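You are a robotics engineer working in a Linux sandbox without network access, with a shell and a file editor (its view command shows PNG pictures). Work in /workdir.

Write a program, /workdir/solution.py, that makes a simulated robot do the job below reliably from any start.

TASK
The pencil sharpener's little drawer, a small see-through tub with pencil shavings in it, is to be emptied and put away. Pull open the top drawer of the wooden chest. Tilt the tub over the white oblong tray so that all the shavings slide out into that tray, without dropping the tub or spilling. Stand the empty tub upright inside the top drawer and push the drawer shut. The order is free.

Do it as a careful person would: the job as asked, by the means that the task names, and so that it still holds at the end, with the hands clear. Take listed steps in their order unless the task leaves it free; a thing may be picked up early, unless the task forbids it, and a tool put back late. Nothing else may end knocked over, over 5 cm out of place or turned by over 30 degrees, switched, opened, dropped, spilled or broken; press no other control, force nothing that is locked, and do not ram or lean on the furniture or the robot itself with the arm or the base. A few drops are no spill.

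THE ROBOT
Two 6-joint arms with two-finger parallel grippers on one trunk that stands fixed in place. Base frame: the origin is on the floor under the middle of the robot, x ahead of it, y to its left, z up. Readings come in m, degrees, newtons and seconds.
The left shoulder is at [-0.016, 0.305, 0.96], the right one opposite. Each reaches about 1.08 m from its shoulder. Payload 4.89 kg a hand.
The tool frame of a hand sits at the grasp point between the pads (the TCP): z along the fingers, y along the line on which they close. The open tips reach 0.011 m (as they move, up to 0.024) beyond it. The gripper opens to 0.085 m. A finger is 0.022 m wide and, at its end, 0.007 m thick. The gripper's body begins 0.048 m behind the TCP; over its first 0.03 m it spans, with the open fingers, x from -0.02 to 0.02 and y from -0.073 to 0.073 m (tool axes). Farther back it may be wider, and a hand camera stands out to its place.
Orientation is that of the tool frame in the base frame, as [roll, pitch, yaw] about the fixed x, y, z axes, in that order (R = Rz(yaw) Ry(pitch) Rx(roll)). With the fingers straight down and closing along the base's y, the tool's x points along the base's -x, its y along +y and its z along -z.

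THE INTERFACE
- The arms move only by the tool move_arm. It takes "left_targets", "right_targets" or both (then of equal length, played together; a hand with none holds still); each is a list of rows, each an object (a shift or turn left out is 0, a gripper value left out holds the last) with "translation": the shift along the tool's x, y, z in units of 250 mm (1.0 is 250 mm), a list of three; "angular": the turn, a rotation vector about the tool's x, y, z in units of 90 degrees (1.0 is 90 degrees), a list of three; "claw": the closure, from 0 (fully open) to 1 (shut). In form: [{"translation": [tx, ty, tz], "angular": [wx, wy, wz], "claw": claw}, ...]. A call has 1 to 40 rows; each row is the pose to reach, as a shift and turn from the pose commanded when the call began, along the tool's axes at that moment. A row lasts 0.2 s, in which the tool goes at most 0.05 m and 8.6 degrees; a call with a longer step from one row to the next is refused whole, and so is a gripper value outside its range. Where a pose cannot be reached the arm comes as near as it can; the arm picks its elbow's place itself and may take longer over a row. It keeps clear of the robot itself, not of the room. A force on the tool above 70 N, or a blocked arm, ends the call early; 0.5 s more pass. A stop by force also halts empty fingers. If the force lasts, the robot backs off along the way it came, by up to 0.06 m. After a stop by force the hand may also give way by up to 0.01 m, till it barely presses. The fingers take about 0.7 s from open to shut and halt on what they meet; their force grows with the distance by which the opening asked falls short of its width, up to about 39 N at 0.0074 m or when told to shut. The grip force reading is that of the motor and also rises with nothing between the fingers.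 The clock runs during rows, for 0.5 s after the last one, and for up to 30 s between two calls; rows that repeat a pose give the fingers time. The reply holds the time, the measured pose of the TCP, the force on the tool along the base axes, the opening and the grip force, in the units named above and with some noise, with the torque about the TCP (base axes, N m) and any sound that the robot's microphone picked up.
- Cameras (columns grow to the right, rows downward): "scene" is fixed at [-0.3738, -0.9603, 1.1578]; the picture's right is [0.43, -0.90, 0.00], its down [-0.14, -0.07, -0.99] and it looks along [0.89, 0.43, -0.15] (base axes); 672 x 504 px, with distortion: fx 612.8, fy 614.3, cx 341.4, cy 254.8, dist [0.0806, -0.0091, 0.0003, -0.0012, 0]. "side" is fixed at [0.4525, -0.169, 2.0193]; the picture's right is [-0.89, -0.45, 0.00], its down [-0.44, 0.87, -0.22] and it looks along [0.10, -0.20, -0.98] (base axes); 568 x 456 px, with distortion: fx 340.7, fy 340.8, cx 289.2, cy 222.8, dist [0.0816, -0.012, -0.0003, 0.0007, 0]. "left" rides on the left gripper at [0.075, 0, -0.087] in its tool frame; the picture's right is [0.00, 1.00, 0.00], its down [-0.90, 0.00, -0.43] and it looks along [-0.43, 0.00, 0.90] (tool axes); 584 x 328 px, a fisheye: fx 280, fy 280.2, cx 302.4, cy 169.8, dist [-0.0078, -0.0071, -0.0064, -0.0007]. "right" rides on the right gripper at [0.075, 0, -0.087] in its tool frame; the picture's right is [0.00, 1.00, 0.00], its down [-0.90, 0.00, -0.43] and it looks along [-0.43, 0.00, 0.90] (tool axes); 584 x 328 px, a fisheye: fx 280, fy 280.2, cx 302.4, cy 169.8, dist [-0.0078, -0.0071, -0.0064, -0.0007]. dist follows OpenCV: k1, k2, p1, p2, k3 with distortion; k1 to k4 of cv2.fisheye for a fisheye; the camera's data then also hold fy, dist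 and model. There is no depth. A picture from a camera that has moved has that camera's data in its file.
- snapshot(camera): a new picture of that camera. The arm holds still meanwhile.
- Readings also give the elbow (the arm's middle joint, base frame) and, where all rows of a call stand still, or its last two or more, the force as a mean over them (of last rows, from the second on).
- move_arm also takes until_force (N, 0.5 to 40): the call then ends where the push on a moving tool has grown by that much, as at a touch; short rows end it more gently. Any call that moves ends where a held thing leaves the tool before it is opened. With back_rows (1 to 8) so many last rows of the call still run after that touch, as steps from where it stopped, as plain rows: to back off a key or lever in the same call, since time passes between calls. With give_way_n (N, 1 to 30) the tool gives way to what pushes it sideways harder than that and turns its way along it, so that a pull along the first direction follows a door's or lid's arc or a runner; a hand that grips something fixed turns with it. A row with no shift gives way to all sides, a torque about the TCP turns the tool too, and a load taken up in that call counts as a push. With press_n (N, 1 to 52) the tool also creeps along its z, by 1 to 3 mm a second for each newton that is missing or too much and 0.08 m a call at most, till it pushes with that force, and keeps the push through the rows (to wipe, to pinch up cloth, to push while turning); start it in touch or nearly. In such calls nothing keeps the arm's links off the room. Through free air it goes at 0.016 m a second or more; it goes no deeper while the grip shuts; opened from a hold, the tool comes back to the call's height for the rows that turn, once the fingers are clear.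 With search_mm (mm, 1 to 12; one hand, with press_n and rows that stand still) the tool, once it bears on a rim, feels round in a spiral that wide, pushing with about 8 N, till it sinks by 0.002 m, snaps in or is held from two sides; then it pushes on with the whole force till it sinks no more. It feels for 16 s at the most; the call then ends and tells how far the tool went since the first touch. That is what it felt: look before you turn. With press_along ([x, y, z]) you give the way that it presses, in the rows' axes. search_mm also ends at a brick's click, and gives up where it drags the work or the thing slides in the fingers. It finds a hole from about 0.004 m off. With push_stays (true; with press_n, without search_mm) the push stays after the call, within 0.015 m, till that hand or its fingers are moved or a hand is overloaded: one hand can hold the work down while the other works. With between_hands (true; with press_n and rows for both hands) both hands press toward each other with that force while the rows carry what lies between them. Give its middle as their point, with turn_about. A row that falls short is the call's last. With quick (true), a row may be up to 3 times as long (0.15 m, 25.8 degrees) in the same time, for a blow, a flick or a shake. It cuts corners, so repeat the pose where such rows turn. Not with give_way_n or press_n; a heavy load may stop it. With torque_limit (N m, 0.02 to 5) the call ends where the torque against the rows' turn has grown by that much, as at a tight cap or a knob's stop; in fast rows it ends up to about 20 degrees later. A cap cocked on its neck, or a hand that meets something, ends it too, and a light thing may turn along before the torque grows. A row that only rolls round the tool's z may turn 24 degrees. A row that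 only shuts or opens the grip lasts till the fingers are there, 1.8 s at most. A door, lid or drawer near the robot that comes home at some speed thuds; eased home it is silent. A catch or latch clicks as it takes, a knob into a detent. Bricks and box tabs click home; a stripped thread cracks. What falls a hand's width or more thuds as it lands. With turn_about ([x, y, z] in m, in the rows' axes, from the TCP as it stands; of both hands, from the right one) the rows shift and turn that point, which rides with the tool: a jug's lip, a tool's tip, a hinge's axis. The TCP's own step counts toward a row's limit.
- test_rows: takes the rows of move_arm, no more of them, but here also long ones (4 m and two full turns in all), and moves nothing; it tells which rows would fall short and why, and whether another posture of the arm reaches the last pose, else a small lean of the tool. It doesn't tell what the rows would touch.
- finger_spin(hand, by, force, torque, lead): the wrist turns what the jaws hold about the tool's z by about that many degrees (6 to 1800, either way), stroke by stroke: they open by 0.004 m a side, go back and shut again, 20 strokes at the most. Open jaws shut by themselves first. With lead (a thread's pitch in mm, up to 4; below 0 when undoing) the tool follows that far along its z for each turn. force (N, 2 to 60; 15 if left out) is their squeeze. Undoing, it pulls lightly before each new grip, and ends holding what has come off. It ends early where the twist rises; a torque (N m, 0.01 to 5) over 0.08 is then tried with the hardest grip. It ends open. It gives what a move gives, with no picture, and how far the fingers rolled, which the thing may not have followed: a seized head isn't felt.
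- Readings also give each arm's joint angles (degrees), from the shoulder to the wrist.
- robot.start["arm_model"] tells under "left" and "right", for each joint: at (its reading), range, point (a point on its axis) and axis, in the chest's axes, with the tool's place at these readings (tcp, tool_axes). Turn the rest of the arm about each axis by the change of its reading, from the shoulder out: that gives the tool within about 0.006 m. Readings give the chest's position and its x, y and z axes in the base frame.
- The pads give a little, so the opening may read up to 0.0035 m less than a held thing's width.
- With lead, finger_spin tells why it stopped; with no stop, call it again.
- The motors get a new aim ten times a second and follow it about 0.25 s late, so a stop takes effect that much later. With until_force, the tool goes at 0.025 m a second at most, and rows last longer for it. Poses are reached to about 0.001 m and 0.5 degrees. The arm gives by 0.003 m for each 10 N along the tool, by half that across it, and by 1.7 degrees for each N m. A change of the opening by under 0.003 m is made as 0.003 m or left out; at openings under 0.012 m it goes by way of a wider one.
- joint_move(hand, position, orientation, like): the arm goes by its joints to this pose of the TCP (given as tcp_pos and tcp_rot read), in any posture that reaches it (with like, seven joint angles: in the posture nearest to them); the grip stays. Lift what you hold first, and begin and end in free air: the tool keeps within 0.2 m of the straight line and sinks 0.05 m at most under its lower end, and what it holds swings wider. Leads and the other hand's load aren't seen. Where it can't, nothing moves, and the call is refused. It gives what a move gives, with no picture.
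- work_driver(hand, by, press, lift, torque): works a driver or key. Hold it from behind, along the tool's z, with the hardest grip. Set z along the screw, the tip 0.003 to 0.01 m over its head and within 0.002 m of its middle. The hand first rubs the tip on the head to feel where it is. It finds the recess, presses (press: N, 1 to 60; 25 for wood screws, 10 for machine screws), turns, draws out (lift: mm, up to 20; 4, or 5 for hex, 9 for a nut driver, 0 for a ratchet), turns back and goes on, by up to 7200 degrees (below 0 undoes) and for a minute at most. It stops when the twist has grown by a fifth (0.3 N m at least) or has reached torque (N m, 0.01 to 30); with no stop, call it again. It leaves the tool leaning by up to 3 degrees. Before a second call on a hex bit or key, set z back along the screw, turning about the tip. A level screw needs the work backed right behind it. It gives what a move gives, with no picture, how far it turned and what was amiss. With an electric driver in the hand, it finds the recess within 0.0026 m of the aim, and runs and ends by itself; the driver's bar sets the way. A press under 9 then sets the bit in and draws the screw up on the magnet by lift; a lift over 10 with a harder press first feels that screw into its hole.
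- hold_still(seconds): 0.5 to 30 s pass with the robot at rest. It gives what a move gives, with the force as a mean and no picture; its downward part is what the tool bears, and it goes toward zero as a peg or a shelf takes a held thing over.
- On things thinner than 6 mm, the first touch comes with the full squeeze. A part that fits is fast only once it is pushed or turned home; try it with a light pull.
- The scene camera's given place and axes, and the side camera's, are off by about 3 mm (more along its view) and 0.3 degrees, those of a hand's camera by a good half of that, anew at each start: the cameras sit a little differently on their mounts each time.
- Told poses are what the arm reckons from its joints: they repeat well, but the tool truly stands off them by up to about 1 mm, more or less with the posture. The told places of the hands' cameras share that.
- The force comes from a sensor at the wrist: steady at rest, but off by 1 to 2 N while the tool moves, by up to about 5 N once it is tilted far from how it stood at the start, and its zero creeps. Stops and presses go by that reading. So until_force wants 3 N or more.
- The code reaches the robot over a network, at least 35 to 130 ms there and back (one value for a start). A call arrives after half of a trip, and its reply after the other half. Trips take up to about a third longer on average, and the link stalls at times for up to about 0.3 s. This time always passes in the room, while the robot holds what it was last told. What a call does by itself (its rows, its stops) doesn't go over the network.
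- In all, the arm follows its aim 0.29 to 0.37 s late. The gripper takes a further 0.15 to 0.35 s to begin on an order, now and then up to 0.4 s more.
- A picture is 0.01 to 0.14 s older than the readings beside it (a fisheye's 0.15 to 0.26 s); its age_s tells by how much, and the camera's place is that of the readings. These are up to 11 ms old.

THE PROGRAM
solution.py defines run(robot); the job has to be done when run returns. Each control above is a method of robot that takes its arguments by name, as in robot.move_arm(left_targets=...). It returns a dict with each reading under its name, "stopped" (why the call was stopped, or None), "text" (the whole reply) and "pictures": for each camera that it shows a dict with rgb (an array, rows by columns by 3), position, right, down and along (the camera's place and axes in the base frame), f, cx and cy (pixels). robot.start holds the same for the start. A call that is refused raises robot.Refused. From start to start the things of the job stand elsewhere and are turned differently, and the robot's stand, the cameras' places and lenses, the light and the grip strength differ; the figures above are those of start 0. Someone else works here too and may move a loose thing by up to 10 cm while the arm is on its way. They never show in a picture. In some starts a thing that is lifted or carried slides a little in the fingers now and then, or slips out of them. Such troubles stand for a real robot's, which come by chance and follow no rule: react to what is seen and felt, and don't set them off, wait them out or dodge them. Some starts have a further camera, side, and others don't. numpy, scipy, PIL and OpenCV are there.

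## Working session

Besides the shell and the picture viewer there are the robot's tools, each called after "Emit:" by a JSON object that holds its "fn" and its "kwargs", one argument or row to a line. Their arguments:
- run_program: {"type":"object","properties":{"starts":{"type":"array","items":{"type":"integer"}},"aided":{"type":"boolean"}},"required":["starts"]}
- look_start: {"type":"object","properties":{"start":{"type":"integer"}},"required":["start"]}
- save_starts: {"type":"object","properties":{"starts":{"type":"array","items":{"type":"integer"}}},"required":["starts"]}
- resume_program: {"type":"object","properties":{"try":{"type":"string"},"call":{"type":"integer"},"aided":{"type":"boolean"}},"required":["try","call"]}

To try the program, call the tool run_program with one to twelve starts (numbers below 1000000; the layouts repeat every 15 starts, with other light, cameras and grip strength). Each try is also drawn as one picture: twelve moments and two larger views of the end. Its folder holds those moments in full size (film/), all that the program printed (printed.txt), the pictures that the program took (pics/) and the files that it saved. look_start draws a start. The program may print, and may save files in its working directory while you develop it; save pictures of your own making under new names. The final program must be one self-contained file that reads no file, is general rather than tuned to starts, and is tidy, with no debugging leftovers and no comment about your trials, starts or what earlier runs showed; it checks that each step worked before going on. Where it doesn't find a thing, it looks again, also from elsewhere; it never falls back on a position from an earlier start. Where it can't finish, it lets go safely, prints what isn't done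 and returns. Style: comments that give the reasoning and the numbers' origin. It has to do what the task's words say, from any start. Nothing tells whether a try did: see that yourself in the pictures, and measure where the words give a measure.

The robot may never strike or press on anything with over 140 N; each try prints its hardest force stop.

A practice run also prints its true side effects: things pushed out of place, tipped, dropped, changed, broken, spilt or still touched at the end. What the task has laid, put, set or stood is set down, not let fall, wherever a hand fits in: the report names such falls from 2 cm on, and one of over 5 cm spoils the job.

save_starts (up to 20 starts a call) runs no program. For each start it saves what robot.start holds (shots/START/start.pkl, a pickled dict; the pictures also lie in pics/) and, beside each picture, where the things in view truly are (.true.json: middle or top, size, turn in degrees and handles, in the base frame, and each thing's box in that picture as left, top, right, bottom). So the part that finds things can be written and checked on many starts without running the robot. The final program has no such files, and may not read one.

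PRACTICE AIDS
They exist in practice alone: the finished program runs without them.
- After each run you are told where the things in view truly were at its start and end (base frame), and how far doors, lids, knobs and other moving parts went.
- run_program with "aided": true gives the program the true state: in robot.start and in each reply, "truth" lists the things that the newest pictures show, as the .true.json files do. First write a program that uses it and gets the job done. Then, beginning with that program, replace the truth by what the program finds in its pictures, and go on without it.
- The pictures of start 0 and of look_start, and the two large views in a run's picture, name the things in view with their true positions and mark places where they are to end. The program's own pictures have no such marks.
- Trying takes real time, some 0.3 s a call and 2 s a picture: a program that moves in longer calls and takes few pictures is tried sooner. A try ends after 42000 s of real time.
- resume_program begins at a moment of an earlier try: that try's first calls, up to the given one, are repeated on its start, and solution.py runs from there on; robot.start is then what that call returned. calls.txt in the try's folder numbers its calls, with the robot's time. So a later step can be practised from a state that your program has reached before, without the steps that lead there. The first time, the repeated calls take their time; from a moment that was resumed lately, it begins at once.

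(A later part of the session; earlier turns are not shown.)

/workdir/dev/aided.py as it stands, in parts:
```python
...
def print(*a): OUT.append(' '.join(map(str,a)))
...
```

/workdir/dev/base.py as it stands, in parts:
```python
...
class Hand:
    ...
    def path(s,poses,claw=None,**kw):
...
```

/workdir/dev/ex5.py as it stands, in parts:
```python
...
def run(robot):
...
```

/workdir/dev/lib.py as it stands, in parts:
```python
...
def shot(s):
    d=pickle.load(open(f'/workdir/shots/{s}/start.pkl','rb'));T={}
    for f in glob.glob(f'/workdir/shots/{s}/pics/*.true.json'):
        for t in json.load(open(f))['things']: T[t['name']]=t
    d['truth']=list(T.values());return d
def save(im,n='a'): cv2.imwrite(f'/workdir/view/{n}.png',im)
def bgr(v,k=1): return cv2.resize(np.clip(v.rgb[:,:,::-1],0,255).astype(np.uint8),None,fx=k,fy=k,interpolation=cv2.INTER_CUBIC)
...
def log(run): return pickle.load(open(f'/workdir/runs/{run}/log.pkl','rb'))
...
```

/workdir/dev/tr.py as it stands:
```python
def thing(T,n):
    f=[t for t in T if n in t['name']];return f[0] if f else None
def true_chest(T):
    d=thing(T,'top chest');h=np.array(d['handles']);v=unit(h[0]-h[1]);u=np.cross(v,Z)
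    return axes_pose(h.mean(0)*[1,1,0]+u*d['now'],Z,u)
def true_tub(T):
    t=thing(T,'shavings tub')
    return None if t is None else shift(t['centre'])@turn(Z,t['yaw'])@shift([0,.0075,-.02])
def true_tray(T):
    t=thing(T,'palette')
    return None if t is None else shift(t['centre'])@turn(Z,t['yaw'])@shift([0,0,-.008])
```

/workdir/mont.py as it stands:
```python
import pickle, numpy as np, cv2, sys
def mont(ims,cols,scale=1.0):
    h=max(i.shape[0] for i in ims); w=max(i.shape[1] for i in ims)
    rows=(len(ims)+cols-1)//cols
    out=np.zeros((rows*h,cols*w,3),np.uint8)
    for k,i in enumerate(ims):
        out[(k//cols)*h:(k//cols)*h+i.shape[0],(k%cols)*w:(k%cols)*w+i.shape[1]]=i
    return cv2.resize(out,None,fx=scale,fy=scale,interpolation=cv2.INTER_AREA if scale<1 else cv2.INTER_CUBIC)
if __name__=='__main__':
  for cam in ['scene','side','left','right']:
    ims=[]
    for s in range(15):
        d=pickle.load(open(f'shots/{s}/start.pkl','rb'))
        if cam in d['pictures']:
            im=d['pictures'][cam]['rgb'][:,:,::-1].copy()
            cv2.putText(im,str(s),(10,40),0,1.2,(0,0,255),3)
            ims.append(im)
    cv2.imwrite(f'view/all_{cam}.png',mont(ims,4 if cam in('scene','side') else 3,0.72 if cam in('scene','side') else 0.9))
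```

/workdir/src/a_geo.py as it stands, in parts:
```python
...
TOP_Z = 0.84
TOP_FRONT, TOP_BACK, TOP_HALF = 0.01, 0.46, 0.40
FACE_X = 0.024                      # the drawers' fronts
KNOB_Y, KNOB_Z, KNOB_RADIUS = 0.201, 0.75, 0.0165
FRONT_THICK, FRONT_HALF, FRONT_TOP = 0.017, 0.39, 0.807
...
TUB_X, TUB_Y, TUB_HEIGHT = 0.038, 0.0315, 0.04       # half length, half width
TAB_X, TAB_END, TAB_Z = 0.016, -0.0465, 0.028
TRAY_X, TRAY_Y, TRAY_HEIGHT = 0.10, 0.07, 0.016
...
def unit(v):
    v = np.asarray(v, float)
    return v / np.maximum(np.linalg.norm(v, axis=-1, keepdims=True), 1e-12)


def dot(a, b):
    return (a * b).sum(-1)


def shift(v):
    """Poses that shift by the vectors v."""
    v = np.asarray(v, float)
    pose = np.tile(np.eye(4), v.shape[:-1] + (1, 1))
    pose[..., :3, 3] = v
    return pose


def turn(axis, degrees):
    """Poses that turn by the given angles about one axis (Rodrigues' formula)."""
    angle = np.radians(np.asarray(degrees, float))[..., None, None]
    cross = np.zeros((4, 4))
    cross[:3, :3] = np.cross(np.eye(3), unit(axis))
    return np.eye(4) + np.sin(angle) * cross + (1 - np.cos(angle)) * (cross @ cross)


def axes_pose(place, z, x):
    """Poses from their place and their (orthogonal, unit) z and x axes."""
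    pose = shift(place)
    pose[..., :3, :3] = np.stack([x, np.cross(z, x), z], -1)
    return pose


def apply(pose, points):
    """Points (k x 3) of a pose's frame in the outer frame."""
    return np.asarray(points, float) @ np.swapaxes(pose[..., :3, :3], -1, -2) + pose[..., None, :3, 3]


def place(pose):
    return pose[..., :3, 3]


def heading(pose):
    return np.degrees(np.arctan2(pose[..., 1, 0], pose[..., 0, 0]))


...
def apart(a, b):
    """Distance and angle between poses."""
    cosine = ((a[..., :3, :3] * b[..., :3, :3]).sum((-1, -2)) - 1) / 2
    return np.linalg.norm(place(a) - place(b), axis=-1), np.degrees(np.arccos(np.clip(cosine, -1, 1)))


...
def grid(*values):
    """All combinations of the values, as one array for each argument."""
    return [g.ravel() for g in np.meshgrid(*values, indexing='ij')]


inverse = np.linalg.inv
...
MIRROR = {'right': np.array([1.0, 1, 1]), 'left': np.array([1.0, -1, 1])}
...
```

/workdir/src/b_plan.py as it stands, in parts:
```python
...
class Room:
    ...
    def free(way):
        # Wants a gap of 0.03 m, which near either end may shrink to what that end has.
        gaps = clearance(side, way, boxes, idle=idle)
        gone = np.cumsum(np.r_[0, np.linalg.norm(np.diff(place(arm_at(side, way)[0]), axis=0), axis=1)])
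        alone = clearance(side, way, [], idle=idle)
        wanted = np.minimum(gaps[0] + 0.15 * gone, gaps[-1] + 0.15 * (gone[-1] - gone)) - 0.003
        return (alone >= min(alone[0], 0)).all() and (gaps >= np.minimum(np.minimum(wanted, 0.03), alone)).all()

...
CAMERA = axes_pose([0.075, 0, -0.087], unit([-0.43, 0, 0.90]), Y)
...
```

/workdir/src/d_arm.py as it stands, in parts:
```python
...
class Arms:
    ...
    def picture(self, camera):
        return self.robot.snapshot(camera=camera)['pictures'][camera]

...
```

View /workdir/view/a.png

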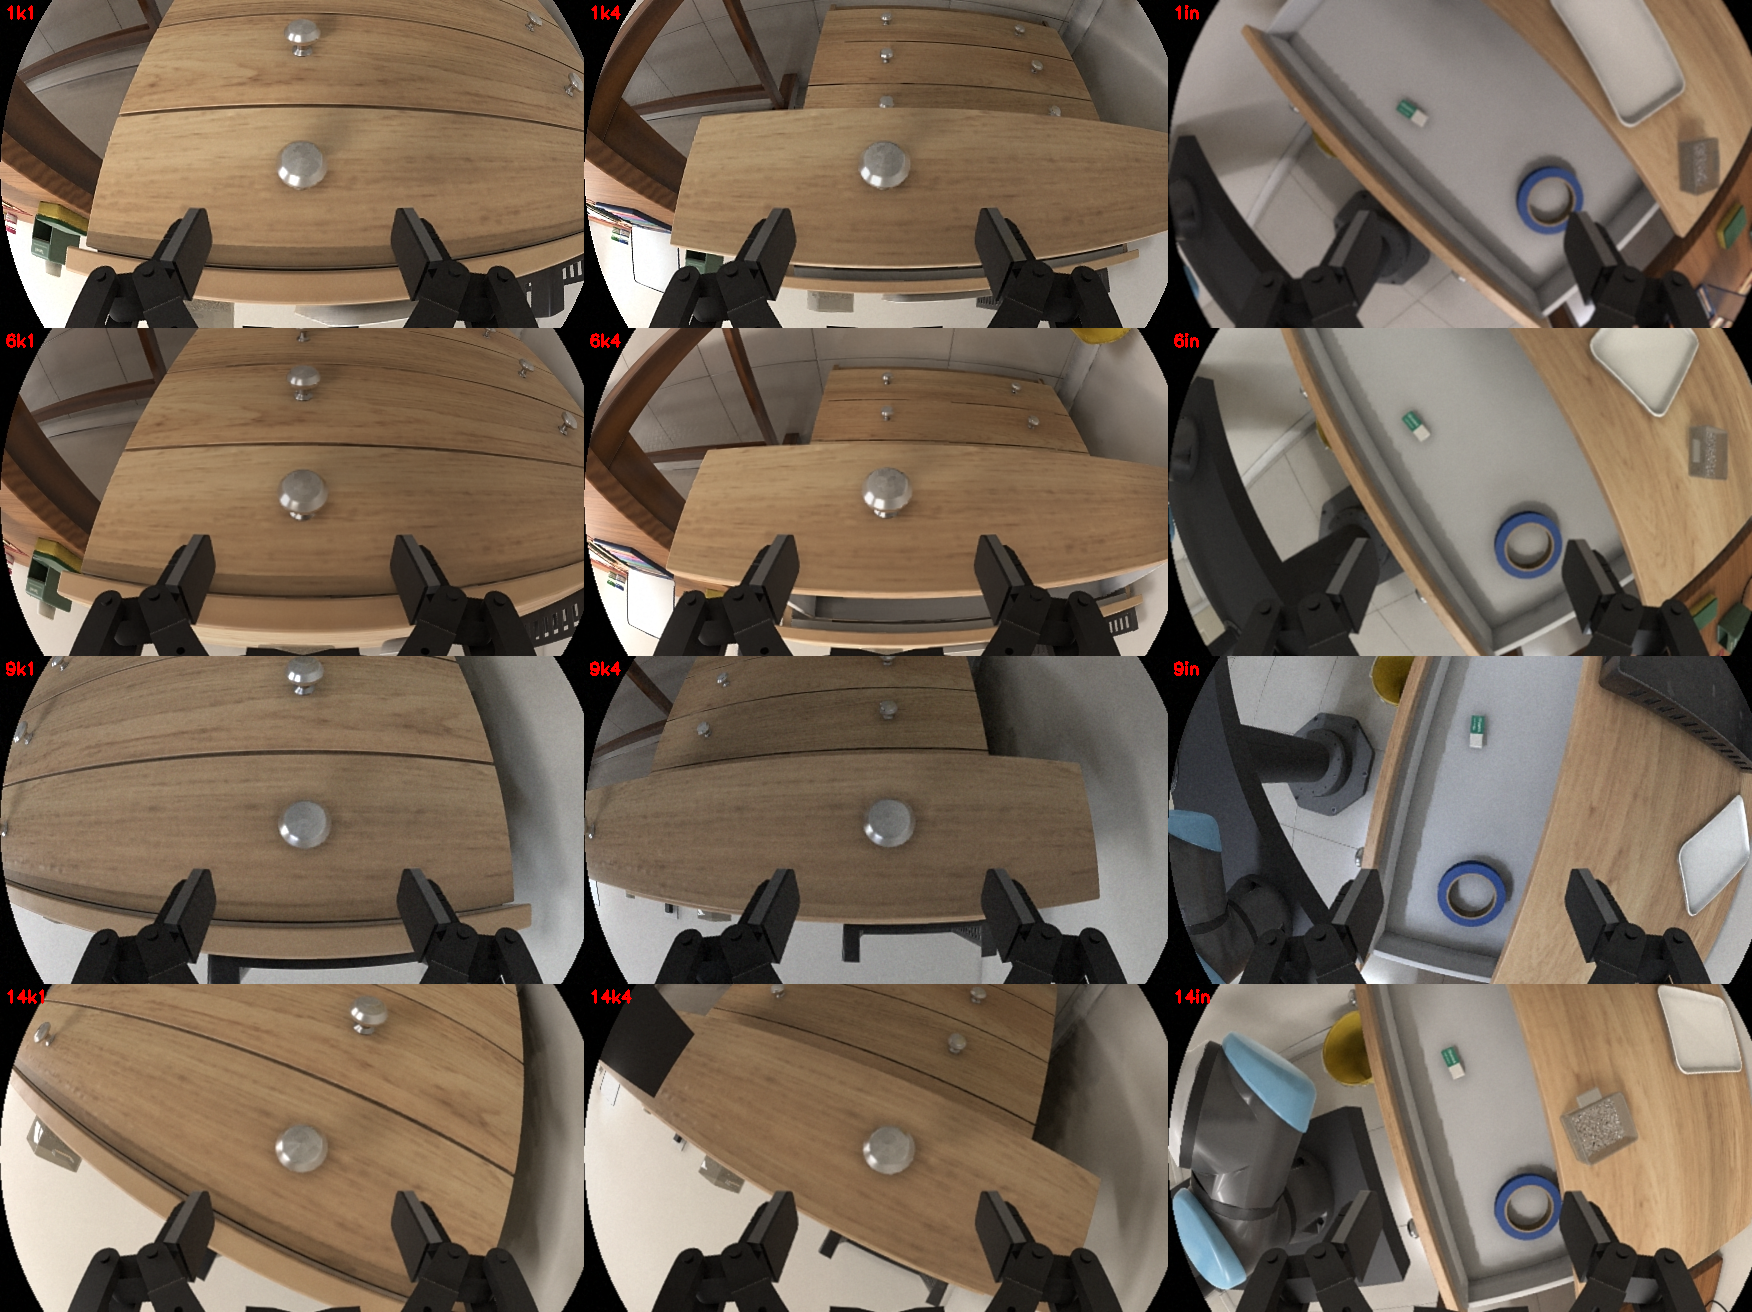

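```bash
cd /workdir && cat > src/c_see.py <<'E'
# -------------------------------------------------------------------- seeing
class View:
    """A picture with its camera, and its colours in terms that exposure and colour cast leave alone.

    light is the logarithm of the brightness. warmth (red against blue) and green are differences
    of logarithms, counted from the grey of the walls, which a camera's first picture mostly shows:
    shade does not change them. tint is red less blue, which a white glare does not change.
    """

    def __init__(self, picture, first=None):
        self.place = np.array(picture['position'], float)
        self.axes = np.array([picture[k] for k in ('right', 'down', 'along')], float)
        self.focal = np.array([picture['f'], picture.get('fy', picture['f'])])
        self.centre = np.array([picture['cx'], picture['cy']])
        self.lens = np.array(picture.get('dist', np.zeros(5)), float)
        self.fisheye = picture.get('model') == 'fisheye'
        self.rgb = np.asarray(picture['rgb'], np.float32)
        smooth = cv2.GaussianBlur(self.rgb, (0, 0), 0.7) + 6        # the 6 calms the grain in the dark
        r, g, b = np.log(smooth).transpose(2, 0, 1)
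        self.light, self.warmth, self.green = (r + g + b) / 3, r - b, g - (r + b) / 2
        self.grey = self._commonest_grey() if first is None else first.grey
        self.warmth -= self.grey[0]
        self.green -= self.grey[1]
        self.tint = smooth[..., 0] - smooth[..., 2] * float(np.exp(self.grey[0]))
        self.free = np.ones(r.shape, np.uint8)      # where the room is in sight

    def _commonest_grey(self):
        bright = self.light > np.log(50)
        counts, values = np.histogram(self.warmth[bright], np.arange(-0.15, 0.26, 0.01))
        warmth = values[ndimage.gaussian_filter1d(counts.astype(float), 2).argmax()]
        return warmth, np.median(self.green[bright & (np.abs(self.warmth - warmth) < 0.05)])

    def pixels(self, points):
        """Where points show, by OpenCV's two lens models."""
        x, y, z = np.moveaxis((points - self.place) @ self.axes.T, -1, 0)
        k = self.lens
        if self.fisheye:
            r = np.hypot(x, y) + 1e-12
            angle = np.arctan2(r, z)
            scale = np.where(angle < 1.3, angle * np.polyval([*k[::-1], 1], angle ** 2), angle) / r
            u, v = x * scale, y * scale
        else:
            x, y = x / np.maximum(z, 0.01), y / np.maximum(z, 0.01)
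            r2 = np.minimum(x * x + y * y, 2.5)
            scale = np.polyval([k[4], k[1], k[0], 1], r2) + np.clip(2 * (k[2] * y + k[3] * x), -0.1, 0.1)
            u, v = x * scale + k[3] * r2, y * scale + k[2] * r2
        return self.centre + self.focal * np.stack([u, v], -1)

    def rays(self, pixels):
        matrix = np.array([[self.focal[0], 0, self.centre[0]], [0, self.focal[1], self.centre[1]], [0, 0, 1]])
        undo = cv2.fisheye.undistortPoints if self.fisheye else cv2.undistortPoints
        flat = undo(np.array(pixels, float).reshape(-1, 1, 2), matrix, self.lens).reshape(np.shape(pixels))
        return unit(flat @ self.axes[:2] + self.axes[2])

    def cover(self, points):
        """A mask of the pixels within the hull of the points."""
        hull = cv2.convexHull(self.pixels(points).round().astype(np.int32))
        return cv2.fillConvexPoly(np.zeros_like(self.free), hull, 1)


class HandView(View):
    """A picture from a hand's camera, whose corners are black and which shows the fingers."""

    def __init__(self, picture, first=None):
        super().__init__(picture, first)
        rows, columns = np.indices(self.free.shape)
        self.free[np.hypot(columns - self.centre[0], rows - self.centre[1]) > 1.04 * self.focal[0]] = 0
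        self.tool = axes_pose(self.place, self.axes[2], self.axes[0]) @ inverse(CAMERA)
        for s in (-1, 1):
            for part in (block((-0.014, 0.014), (s * 0.04, s * 0.053), (-0.03, 0.014)),
                         block((-0.021, 0.021), (s * 0.044, s * 0.076), (-0.06, -0.022))
                         + block((-0.021, 0.021), (s * 0.012, s * 0.044), (-0.07, -0.065))):
                self.free[self.cover(apply(self.tool, part)) > 0] = 0


def sample(layer, pixels):
    """A picture's values at a 2-D array of pixels; 0 outside it."""
    return cv2.remap(layer, pixels.astype(np.float32), None, cv2.INTER_LINEAR)


def block(xs, ys, zs):
    return list(itertools.product(xs, ys, zs))


def rounded(x, y, radius, z):
    """Points round a level oblong with these half sides and round corners."""
    return [(sx * (x - radius * (1 - np.cos(a))), sy * (y - radius * (1 - np.sin(a))), z)
            for sx in (-1, 1) for sy in (-1, 1) for a in np.linspace(0, np.pi / 2, 4)]


# Shapes, as lists of convex parts.
TOP_SHAPE = [block((TOP_FRONT, TOP_BACK), (-TOP_HALF, TOP_HALF), (TOP_Z - 0.025, TOP_Z))]
TRAY_SHAPE = [rounded(TRAY_X, TRAY_Y, 0.018, TRAY_HEIGHT) + rounded(TRAY_X - 0.008, TRAY_Y - 0.008, 0.012, 0)]
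TUB_SHAPE = [rounded(TUB_X, TUB_Y, 0.004, TUB_HEIGHT) + rounded(TUB_X, TUB_Y, 0.004, 0.001),
             block((-TAB_X, TAB_X), (TAB_END, -TUB_Y), (TAB_Z - 0.005, TAB_Z))]
KNOB_SHAPE = [[(x, KNOB_RADIUS * np.cos(a), KNOB_RADIUS * np.sin(a))
               for x in (-0.001, 0.001) for a in np.radians(np.arange(0, 360, 20))]]


def outline(view, shape, pose):
    """Points (in the shape's frame) along its outline in a picture, and the outward directions there."""
    parts = [np.array(part) for part in shape]
    eye = apply(inverse(pose), [view.place])[0]
    along = unit(unit(parts[0] - eye).mean(0))
    across = np.linalg.svd(along[None])[2][1:]

    def flat(points):       # as a lens without distortion shows them, where edges stay straight
        return (1000 * (points - eye) @ across.T / ((points - eye) @ along)[:, None]).astype(np.float32)

    hulls = [part[cv2.convexHull(flat(part), returnPoints=False).ravel()] for part in parts]
    spacing = np.linalg.norm(hulls[0] - np.roll(hulls[0], 1, 0), axis=1).sum() / 150
    points, normals = [], []
    for hull in hulls:
        ring = np.vstack([hull, hull[:1]])
        knots = np.cumsum(np.r_[0, np.linalg.norm(np.diff(ring, axis=0), axis=1)])
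        here, ahead = (np.stack([np.interp(np.arange(0, knots[-1] - spacing / 2, spacing) + d, knots, c)
                                 for c in ring.T], -1) for d in (0, spacing / 4))
        normal = unit(view.pixels(apply(pose, ahead)) - view.pixels(apply(pose, here)))[:, ::-1] * (1, -1)
        inward = view.pixels(apply(pose, 0.99 * here + 0.01 * hull.mean(0))) - view.pixels(apply(pose, here))
        shown = [all(cv2.pointPolygonTest(flat(other), p.tolist(), False) < 0 for other in hulls if other is not hull)
                 for p in flat(here)]
        points.append(here[shown])
        normals.append((-np.sign(dot(normal, inward))[:, None] * normal)[shown])
    return np.vstack(points), np.vstack(normals)


def on_wood(view, step):
    """The edge of a grey, white or black thing before the oak, whose tint is about 50."""
    return np.maximum(step(view.tint), 0) / 22


def of_wood(view, step):
    return np.maximum(-step(view.warmth), 0) / 0.25


def on_anything(view, step):
    return np.hypot(step(view.light), 2 * step(view.warmth)) / 0.2


SLIDING = ((X, Y), (Z,))        # the shifts and turns that are open to a thing that stands


def fit(views, shape, pose, reaches, contrast=on_wood, freedom=SLIDING):
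    """Move a shape till its outline lies on edges; gives its pose and the share of it that does.

    Each round tries a grid of poses within its reach, on edges blurred to match.
    """
    shifts, turns = freedom
    count = len(shifts) + len(turns)
    middle = np.mean(shape[0], 0)
    radius = np.linalg.norm(shape[0] - middle, axis=1).max()

    def moved(amounts):     # a turn's amount is how far it takes the shape's corner
        move = shift(middle + amounts[:len(shifts)] @ np.array(shifts))
        for axis, amount in zip(turns, amounts[len(shifts):]):
            move = move @ turn(axis, np.degrees(amount / radius))
        return pose @ move @ shift(-middle)

    trials = np.column_stack(grid(*[np.linspace(-1, 1, 9)] * count))
    taps = np.arange(-32, 33)
    for reach in reaches:
        edges, slopes = [], []
        for view in views:
            points, normals = outline(view, shape, pose)
            pixels = view.pixels(apply(pose, points))
            slope = np.stack([dot(view.pixels(apply(moved(1e-4 * e), points)) - pixels, normals) / 1e-4
                              for e in np.eye(count)])
            # Profiles across the outline: the reach spans 16 taps, and the blur is 3 of them.
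            tap = max(reach * view.focal[0] / np.linalg.norm(apply(pose, [middle]) - view.place) / 16, 0.3)
            lines = pixels[:, None] + tap * taps[:, None] * normals[:, None]
            seen = sample(view.free, lines[:, 24:41]).all(1)
            if seen.any():
                def step(layer):
                    return ndimage.gaussian_filter1d(sample(layer, lines[seen]), 3, order=1) * 3 * np.sqrt(2 * np.pi)
                clear = ndimage.minimum_filter1d(sample(view.free, lines[seen]), 9)
                edges.append(np.tanh(contrast(view, step)) * clear)
                slopes.append(slope[:, seen] / tap)
        if sum(map(len, edges)) < 60:       # of 150 points: too little of it is in sight
            return pose, 0.0
        edges, slopes, best = np.vstack(edges), np.hstack(slopes), np.zeros(count)
        for span in (reach, reach / 4):
            at = 32 + (best + span * trials) @ slopes
            shares = sample(edges, np.stack([at, 0 * at + np.arange(len(edges))], -1)).mean(1)
            best = best + span * trials[shares.argmax()]
        pose = moved(best)
    return pose, float(shares.max())


def best_of(fits):
    return max(fits, key=lambda found: found[1])


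def find_chest(views):
    """The chest's rough pose: of all boxes of its size, the one that covers the oak in the pictures.

    Also gives the share of the oak that it accounts for.
    """
    upper, lower, votes = [], [], []
    for view in views:
        pixels = np.stack(np.meshgrid(*[np.arange(4, n, 9) for n in view.free.shape[::-1]]), -1)
        light, warmth, green = (sample(cv2.blur(a, (5, 5)), pixels) for a in (view.light, view.warmth, view.green))
        # Oak has a warmth of 0.4 and a green of 0.025; the desk is redder, the bucket greener.
        # Bright grey is wall or floor and speaks against. The rest may be in front of the chest.
        oak = (np.abs(warmth - 0.365) < 0.165) & (np.abs(green - 0.026) < 0.034) & (light > np.log(40))
        vote = (oak - 0.7 * ((np.abs(warmth) < 0.13) & (light > np.log(75)))) * sample(view.free, pixels)
        rays = view.rays(pixels)
        used = (vote != 0) & (rays[..., 2] < -0.02)
        # Seen from above, a ray is a line from where it passes the top's height to the floor.
        for ends, z in ((upper, min(TOP_Z, view.place[2])), (lower, 0)):
            ends.append((view.place + rays[used] * ((z - view.place[2]) / rays[used][:, 2:]))[:, :2])
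        votes.append(vote[used])
    upper, lower, votes = np.vstack(upper), np.vstack(lower), np.concatenate(votes)
    half = np.array([(TOP_BACK - FACE_X) / 2, FRONT_HALF])

    def best_place(centres, angle, every):
        axes = turn(Z, angle)[:2, :2]
        arm = ((upper - lower)[::every] @ axes / 2).astype(np.float32)
        x, y = (((upper + lower)[::every] @ axes / 2).astype(np.float32).T[:, None]
                - (centres @ axes).astype(np.float32).T[..., None])
        meets = ((np.abs(x) < half[0] + np.abs(arm[:, 0])) & (np.abs(y) < half[1] + np.abs(arm[:, 1]))
                 & (np.abs(x * arm[:, 1] - y * arm[:, 0]) < np.abs(arm) @ half[::-1]))
        sums = meets @ votes[::every]
        return sums.max(), centres[sums.argmax()], angle

    around = np.column_stack(grid(*[np.linspace(-1, 1, 7)] * 2))
    everywhere = np.column_stack(grid(*[np.arange(-1.5, 1.51, 0.08)] * 2))
    total, centre, angle = max((best_place(everywhere, a, 3) for a in range(0, 180, 12)), key=lambda f: f[0])
    for span in (0.1, 0.06, 0.03, 0.015, 0.008):
        total, centre, angle = max((best_place(centre + span * around, angle + span * a, 1)
                                    for a in np.linspace(-120, 120, 7)), key=lambda f: f[0])
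    if turn(Z, angle)[:2, 0] @ centre < 0:      # its drawers face the robot
        angle += 180
    chest = shift(np.r_[centre, 0]) @ turn(Z, angle) @ shift(-(TOP_BACK + FACE_X) / 2 * X)
    return chest, total / max((votes > 0).sum(), 300)


E
cat >> dev/lib.py <<'E'
def mkview(c,p,first=None): return (HandView if c in MIRROR else View)(p,first)
_F={}
def firsts(run):
    s=int(run.split('start')[1])
    if s not in _F:
        if s<20: _F[s]={c:mkview(c,p) for c,p in shot(s)['pictures'].items()}
        else: _F[s]={f.split('_')[-1][:-4]:mkview(f.split('_')[-1][:-4],loadpic(f)) for f in glob.glob(f'/workdir/runs/{run}/pics/000_*.png')}
    return _F[s]
def loadpic(f):
    p=json.load(open(f[:-4]+'.json'));p['rgb']=cv2.imread(f)[:,:,::-1];return p
def rview(run,c,p): return mkview(c,p,firsts(run)[c])
def err(true,est):
    d=inverse(true)@est;return np.r_[place(d)*1000,heading(d)].round(1)
def draw(im,v,shape,pose,k=1,col=(0,255,0)):
    P,N=outline(v,shape,pose)
    for p in v.pixels(apply(pose,P)): cv2.circle(im,tuple(((p+.5)*k-.5).round().astype(int).tolist()),0 if k<2 else 1,col,-1)
    return im
E
cat > dev/t.py <<'E'
import sys;sys.path.insert(0,'/workdir/dev')
from lib import *
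for s in range(20):
    d=shot(s);C=true_chest(d['truth']);V={c:mkview(c,p) for c,p in d['pictures'].items()}
    t=time.time();c,q=find_chest(list(V.values()));t=time.time()-t
    c2,q2=find_chest([V[k] for k in('scene','left','right')])
    print(s,err(C,c),round(q,2),'| no side',err(C,c2),round(q2,2),f'{t:.1f}s',[round(float(v.grey[0]),2) for v in V.values()])
v=V['left'];im=bgr(v,2);m=cv2.resize(v.free,None,fx=2,fy=2);im[m==0,2]+=60;save(im)
E
python3 dev/t.py; cat runs/005_start1/pics/000_left.json
```

```text
0 [-3.1 -6.8  0.  -0.7] 0.93 | no side [-3.1 -6.8  0.  -0.7] 0.94 1.0s [0.12, 0.15, 0.15, 0.21]
1 [-2.  -2.8  0.   0. ] 0.9 | no side [ 0.7 -1.5  0.   0.4] 0.93 1.0s [0.1, 0.1, 0.09, 0.17]
2 [ 5.7 -4.5  0.   0. ] 0.92 | no side [10.7 -4.4  0.   0.6] 0.94 0.8s [0.14, 0.11, 0.11, 0.09]
3 [ -1.9 -10.1   0.    1.2] 0.88 | no side [-9.7 -2.2  0.  -0.3] 0.91 0.9s [-0.01, 0.07, 0.03, 0.14]
4 [ 1.4 -6.7  0.   1.2] 0.93 | no side [-8.6  4.9  0.  -0.9] 0.95 0.9s [0.09, 0.1, 0.14, 0.05]
5 [ -1.9 -24.6   0.    1.5] 0.89 | no side [  5.4 -14.6   0.    1.1] 0.91 0.8s [0.08, 0.13, 0.14, 0.09]
6 [-1.3 -9.   0.   0.3] 0.93 | no side [-3.7  1.4  0.  -0.3] 0.95 0.9s [0.08, 0.08, 0.14, 0.11]
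7 [ 8.   5.2  0.  -0.6] 0.89 | no side [ 8.   1.   0.  -0.2] 0.91 0.8s [0.11, 0.02, 0.05, 0.11]
8 [  3.  -16.7   0.    0. ] 0.9 | no side [ 3.  -6.7  0.   0. ] 0.92 1.0s [0.12, 0.11, 0.11, 0.11]
9 [ 2.8 -8.5  0.  -0. ] 0.92 | no side [ 6.3 -8.8  0.   0.9] 0.95 0.9s [0.08, 0.01, 0.1, 0.09]
10 [ 3.  -4.8  0.  -0.9] 0.93 | no side [ 3.  -5.3  0.  -0.9] 0.95 0.9s [0.08, 0.11, 0.08, 0.1]
11 [-2.6 -5.6  0.  -1.6] 0.89 | no side [-0.3 -5.8  0.  -1. ] 0.92 0.9s [0.04, 0.09, 0.15, 0.14]
12 [-2.  -3.6  0.  -0.3] 0.89 | no side [-5.  -1.   0.   0.2] 0.92 0.9s [0.09, 0.08, 0.12, 0.14]
13 [  0.3 -12.4   0.    0.6] 0.92 | no side [-2.  -6.4  0.   0.3] 0.93 0.7s [0.1, 0.17, 0.17, 0.14]
14 [ 1.3 10.8  0.   0.2] 0.84 | no side [ 4.  15.3  0.   0.4] 0.85 0.9s [0.08, 0.13, 0.14, 0.06]
15 [ 6.1 -8.8  0.   0.1] 0.92 | no side [  6.3 -14.    0.    0.3] 0.94 0.9s [0.1, 0.06, 0.0, 0.09]
16 [6.4 0.8 0.  1. ] 0.89 | no side [ 6.3 -7.7  0.   0.1] 0.9 1.0s [0.11, 0.17, 0.07, 0.08]
17 [-7. -9.  0.  0.] 0.91 | no side [-2.  -9.7  0.   0.3] 0.94 0.8s [0.07, 0.17, 0.12, 0.18]
18 [-2.   6.5  0.  -0.4] 0.89 | no side [-4.3  3.7  0.  -0.2] 0.92 0.9s [0.09, 0.18, 0.12, 0.11]
19 [  2.  -13.2   0.    0.9] 0.76 | no side [  52.8 -195.7    0.    16.3] 0.72 0.8s [0.05, 0.05, 0.16, 0.06]
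{"position": [0.4199, 0.2641, 1.2806], "right": [-0.0005, 1.0, 0.0003], "down": [0.9033, 0.0004, 0.4289], "along": [0.4289, 0.0005, -0.9033], "f": 280.0, "cx": 302.4, "cy": 169.8, "fy": 280.2, "dist": [-0.0078, -0.0071, -0.0064, -0.0007], "model": "fisheye", "age_s": 0.231}
```

View /workdir/view/a.png

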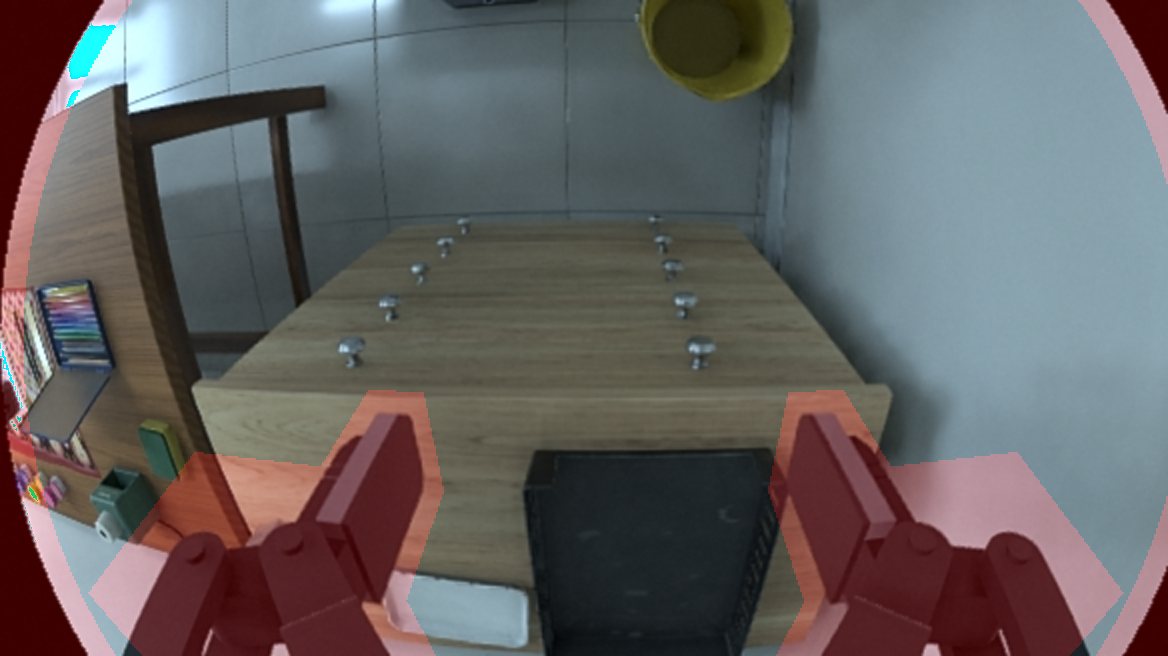

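```bash
cd /workdir && python3 - <<'E'
s=open('/workdir/src/c_see.py').read()
old=s[s.index("    def _commonest_grey"):s.index("    def pixels(")]
new='''    def _commonest_grey(self):
        # The commonest colour, with a bonus if there is also oak, which is 0.39 warmer.
        bright = self.light > np.percentile(self.light, 95) - 1.1
        counts, values = np.histogram(self.warmth[bright], np.arange(-0.7, 1.1, 0.01))
        shares = ndimage.gaussian_filter1d(counts / counts.sum(), 3)
        warmth = values[np.argmax(shares[:-39] * (shares[39:] + 1e-4) ** 0.3)]
        return warmth, np.median(self.green[bright & (np.abs(self.warmth - warmth) < 0.05)])

'''
s=s.replace(old,new)
s=s.replace('''block((-0.014, 0.014), (s * 0.04, s * 0.053), (-0.03, 0.014)),
                         block((-0.021, 0.021), (s * 0.044, s * 0.076), (-0.06, -0.022))''','''block((-0.013, 0.013), (s * 0.04, s * 0.053), (-0.03, 0.013)),
                         block((-0.02, 0.018), (s * 0.044, s * 0.074), (-0.06, -0.028))''')
open('/workdir/src/c_see.py','w').write(s)
E
```

```text
(no output)
```

Emit:
{"fn": "save_starts", "kwargs": {
  "starts": [20,21,22,23,24,25,26,27,28,29,30,31,32,33,34,35,36,37,38,39]
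}}

```text
shots/20: start.pkl, pics/000_scene.true.json, pics/000_right.true.json, pics/000_left.true.json, pics/000_side.true.json
shots/21: start.pkl, pics/000_scene.true.json, pics/000_right.true.json, pics/000_left.true.json, pics/000_side.true.json
shots/22: start.pkl, pics/000_scene.true.json, pics/000_right.true.json, pics/000_left.true.json, pics/000_side.true.json
shots/23: start.pkl, pics/000_scene.true.json, pics/000_right.true.json, pics/000_left.true.json, pics/000_side.true.json
shots/24: start.pkl, pics/000_scene.true.json, pics/000_right.true.json, pics/000_left.true.json, pics/000_side.true.json
shots/25: start.pkl, pics/000_scene.true.json, pics/000_right.true.json, pics/000_left.true.json, pics/000_side.true.json
shots/26: start.pkl, pics/000_scene.true.json, pics/000_right.true.json, pics/000_left.true.json, pics/000_side.true.json
shots/27: start.pkl, pics/000_scene.true.json, pics/000_right.true.json, pics/000_left.true.json, pics/000_side.true.json
shots/28: start.pkl, pics/000_scene.true.json, pics/000_right.true.json, pics/000_left.true.json, pics/000_side.true.json
shots/29: start.pkl, pics/000_scene.true.json, pics/000_right.true.json, pics/000_left.true.json, pics/000_side.true.json
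shots/30: start.pkl, pics/000_scene.true.json, pics/000_right.true.json, pics/000_left.true.json, pics/000_side.true.json
shots/31: start.pkl, pics/000_scene.true.json, pics/000_right.true.json, pics/000_left.true.json, pics/000_side.true.json
shots/32: start.pkl, pics/000_scene.true.json, pics/000_right.true.json, pics/000_left.true.json, pics/000_side.true.json
shots/33: start.pkl, pics/000_scene.true.json, pics/000_right.true.json, pics/000_left.true.json, pics/000_side.true.json
shots/34: start.pkl, pics/000_scene.true.json, pics/000_right.true.json, pics/000_left.true.json, pics/000_side.true.json
shots/35: start.pkl, pics/000_scene.true.json, pics/000_right.true.json, pics/000_left.true.json, pics/000_side.true.json
shots/36: start.pkl, pics/000_scene.true.json, pics/000_right.true.json, pics/000_left.true.json, pics/000_side.true.json
shots/37: start.pkl, pics/000_scene.true.json, pics/000_right.true.json, pics/000_left.true.json, pics/000_side.true.json
shots/38: start.pkl, pics/000_scene.true.json, pics/000_right.true.json, pics/000_left.true.json, pics/000_side.true.json
shots/39: start.pkl, pics/000_scene.true.json, pics/000_right.true.json, pics/000_left.true.json, pics/000_side.true.json
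```

Emit:
{"fn": "save_starts", "kwargs": {
  "starts": [40,41,42,43,44,45,46,47,48,49,50,51,52,53,54,55,56,57,58,59]
}}

```text
shots/40: start.pkl, pics/000_scene.true.json, pics/000_right.true.json, pics/000_left.true.json, pics/000_side.true.json
shots/41: start.pkl, pics/000_scene.true.json, pics/000_right.true.json, pics/000_left.true.json, pics/000_side.true.json
shots/42: start.pkl, pics/000_scene.true.json, pics/000_right.true.json, pics/000_left.true.json, pics/000_side.true.json
shots/43: start.pkl, pics/000_scene.true.json, pics/000_right.true.json, pics/000_left.true.json, pics/000_side.true.json
shots/44: start.pkl, pics/000_scene.true.json, pics/000_right.true.json, pics/000_left.true.json, pics/000_side.true.json
shots/45: start.pkl, pics/000_scene.true.json, pics/000_right.true.json, pics/000_left.true.json, pics/000_side.true.json
shots/46: start.pkl, pics/000_scene.true.json, pics/000_right.true.json, pics/000_left.true.json, pics/000_side.true.json
shots/47: start.pkl, pics/000_scene.true.json, pics/000_right.true.json, pics/000_left.true.json, pics/000_side.true.json
shots/48: start.pkl, pics/000_scene.true.json, pics/000_right.true.json, pics/000_left.true.json, pics/000_side.true.json
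shots/49: start.pkl, pics/000_scene.true.json, pics/000_right.true.json, pics/000_left.true.json, pics/000_side.true.json
shots/50: start.pkl, pics/000_scene.true.json, pics/000_right.true.json, pics/000_left.true.json, pics/000_side.true.json
shots/51: start.pkl, pics/000_scene.true.json, pics/000_right.true.json, pics/000_left.true.json, pics/000_side.true.json
shots/52: start.pkl, pics/000_scene.true.json, pics/000_right.true.json, pics/000_left.true.json, pics/000_side.true.json
shots/53: start.pkl, pics/000_scene.true.json, pics/000_right.true.json, pics/000_left.true.json, pics/000_side.true.json
shots/54: start.pkl, pics/000_scene.true.json, pics/000_right.true.json, pics/000_left.true.json, pics/000_side.true.json
shots/55: start.pkl, pics/000_scene.true.json, pics/000_right.true.json, pics/000_left.true.json, pics/000_side.true.json
shots/56: start.pkl, pics/000_scene.true.json, pics/000_right.true.json, pics/000_left.true.json, pics/000_side.true.json
shots/57: start.pkl, pics/000_scene.true.json, pics/000_right.true.json, pics/000_left.true.json, pics/000_side.true.json
shots/58: start.pkl, pics/000_scene.true.json, pics/000_right.true.json, pics/000_left.true.json, pics/000_side.true.json
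shots/59: start.pkl, pics/000_scene.true.json, pics/000_right.true.json, pics/000_left.true.json, pics/000_side.true.json
```

Emit:
{"fn": "save_starts", "kwargs": {
  "starts": [60,61,62,63,64,65,66,67,68,69,70,71,72,73,74,75,76,77,78,79]
}}

```text
shots/60: start.pkl, pics/000_scene.true.json, pics/000_right.true.json, pics/000_left.true.json, pics/000_side.true.json
shots/61: start.pkl, pics/000_scene.true.json, pics/000_right.true.json, pics/000_left.true.json, pics/000_side.true.json
shots/62: start.pkl, pics/000_scene.true.json, pics/000_right.true.json, pics/000_left.true.json, pics/000_side.true.json
shots/63: start.pkl, pics/000_scene.true.json, pics/000_right.true.json, pics/000_left.true.json, pics/000_side.true.json
shots/64: start.pkl, pics/000_scene.true.json, pics/000_right.true.json, pics/000_left.true.json, pics/000_side.true.json
shots/65: start.pkl, pics/000_scene.true.json, pics/000_right.true.json, pics/000_left.true.json, pics/000_side.true.json
shots/66: start.pkl, pics/000_scene.true.json, pics/000_right.true.json, pics/000_left.true.json, pics/000_side.true.json
shots/67: start.pkl, pics/000_scene.true.json, pics/000_right.true.json, pics/000_left.true.json, pics/000_side.true.json
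shots/68: start.pkl, pics/000_scene.true.json, pics/000_right.true.json, pics/000_left.true.json, pics/000_side.true.json
shots/69: start.pkl, pics/000_scene.true.json, pics/000_right.true.json, pics/000_left.true.json, pics/000_side.true.json
shots/70: start.pkl, pics/000_scene.true.json, pics/000_right.true.json, pics/000_left.true.json, pics/000_side.true.json
shots/71: start.pkl, pics/000_scene.true.json, pics/000_right.true.json, pics/000_left.true.json, pics/000_side.true.json
shots/72: start.pkl, pics/000_scene.true.json, pics/000_right.true.json, pics/000_left.true.json, pics/000_side.true.json
shots/73: start.pkl, pics/000_scene.true.json, pics/000_right.true.json, pics/000_left.true.json, pics/000_side.true.json
shots/74: start.pkl, pics/000_scene.true.json, pics/000_right.true.json, pics/000_left.true.json, pics/000_side.true.json
shots/75: start.pkl, pics/000_scene.true.json, pics/000_right.true.json, pics/000_left.true.json, pics/000_side.true.json
shots/76: start.pkl, pics/000_scene.true.json, pics/000_right.true.json, pics/000_left.true.json, pics/000_side.true.json
shots/77: start.pkl, pics/000_scene.true.json, pics/000_right.true.json, pics/000_left.true.json, pics/000_side.true.json
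shots/78: start.pkl, pics/000_scene.true.json, pics/000_right.true.json, pics/000_left.true.json, pics/000_side.true.json
shots/79: start.pkl, pics/000_scene.true.json, pics/000_right.true.json, pics/000_left.true.json, pics/000_side.true.json
```

```bash
cd /workdir; cat > dev/t_chest.py <<'E'
import sys;sys.path.insert(0,'/workdir/dev')
from lib import *
R=[];G=[]
for s in range(80):
    d=shot(s);C=true_chest(shot(s%15)['truth']);V={c:mkview(c,p) for c,p in d['pictures'].items()}
    if thing(d['truth'],'top chest') and apart(true_chest(d['truth']),C)[0]>.002: print('differs',s,place(true_chest(d['truth'])),place(C));C=true_chest(d['truth'])
    c,q=find_chest([V[k] for k in('scene','left','right')]);e=err(C,c);R.append([*abs(e),q])
    G+=[(round(float(v.grey[0]),2),round(float(v.grey[1]),2),round(float(np.exp(np.percentile(v.light,60)))),s,k) for k,v in V.items()]
    if abs(e).max()>25 or q<.85 or 'side' not in V: print(s,e,round(q,2),[round(float(v.grey[0]),2) for v in V.values()],list(V))
print(np.max(R,0),np.min(R,0))
for k in range(3):
    G.sort(key=lambda g:g[k]);print(G[:6],G[-6:])
E
python3 dev/t_chest.py
```

```text
63 [ -7.3 -12.    0.    0.2] 0.85 [0.04, 0.12, 0.02, 0.03] ['scene', 'right', 'left', 'side']
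[14.7   22.2    0.     1.8    0.954] [0.3   0.3   0.    0.    0.849]
[(-0.22, 0.05, 107, 19, 'left'), (-0.17, 0.03, 148, 21, 'side'), (-0.04, 0.0, 113, 21, 'right'), (-0.02, 0.0, 172, 59, 'scene'), (-0.02, 0.01, 116, 67, 'left'), (-0.02, 0.02, 137, 78, 'scene')] [(0.22, 0.03, 161, 61, 'scene'), (0.22, -0.0, 159, 74, 'left'), (0.24, -0.01, 128, 32, 'left'), (0.24, 0.05, 131, 64, 'right'), (0.25, 0.02, 140, 38, 'side'), (0.4, -0.04, 146, 34, 'scene')]
[(0.07, -0.04, 156, 26, 'scene'), (0.4, -0.04, 146, 34, 'scene'), (0.1, -0.03, 128, 59, 'right'), (0.06, -0.02, 156, 29, 'left'), (0.07, -0.02, 164, 67, 'scene'), (0.09, -0.02, 162, 21, 'scene')] [(0.13, 0.03, 180, 70, 'scene'), (0.15, 0.03, 161, 64, 'scene'), (0.17, 0.03, 128, 1, 'side'), (0.22, 0.03, 161, 61, 'scene'), (-0.22, 0.05, 107, 19, 'left'), (0.24, 0.05, 131, 64, 'right')]
[(0.17, 0.01, 95, 16, 'right'), (0.06, 0.0, 98, 15, 'right'), (0.05, 0.01, 100, 19, 'right'), (0.08, -0.0, 103, 56, 'left'), (0.15, -0.01, 104, 73, 'left'), (0.15, -0.01, 105, 28, 'right')] [(0.15, 0.01, 182, 14, 'left'), (0.08, 0.02, 182, 10, 'scene'), (0.06, 0.02, 184, 62, 'scene'), (0.11, 0.01, 185, 44, 'left'), (0.08, -0.0, 187, 30, 'left'), (0.11, -0.01, 192, 43, 'scene')]
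```

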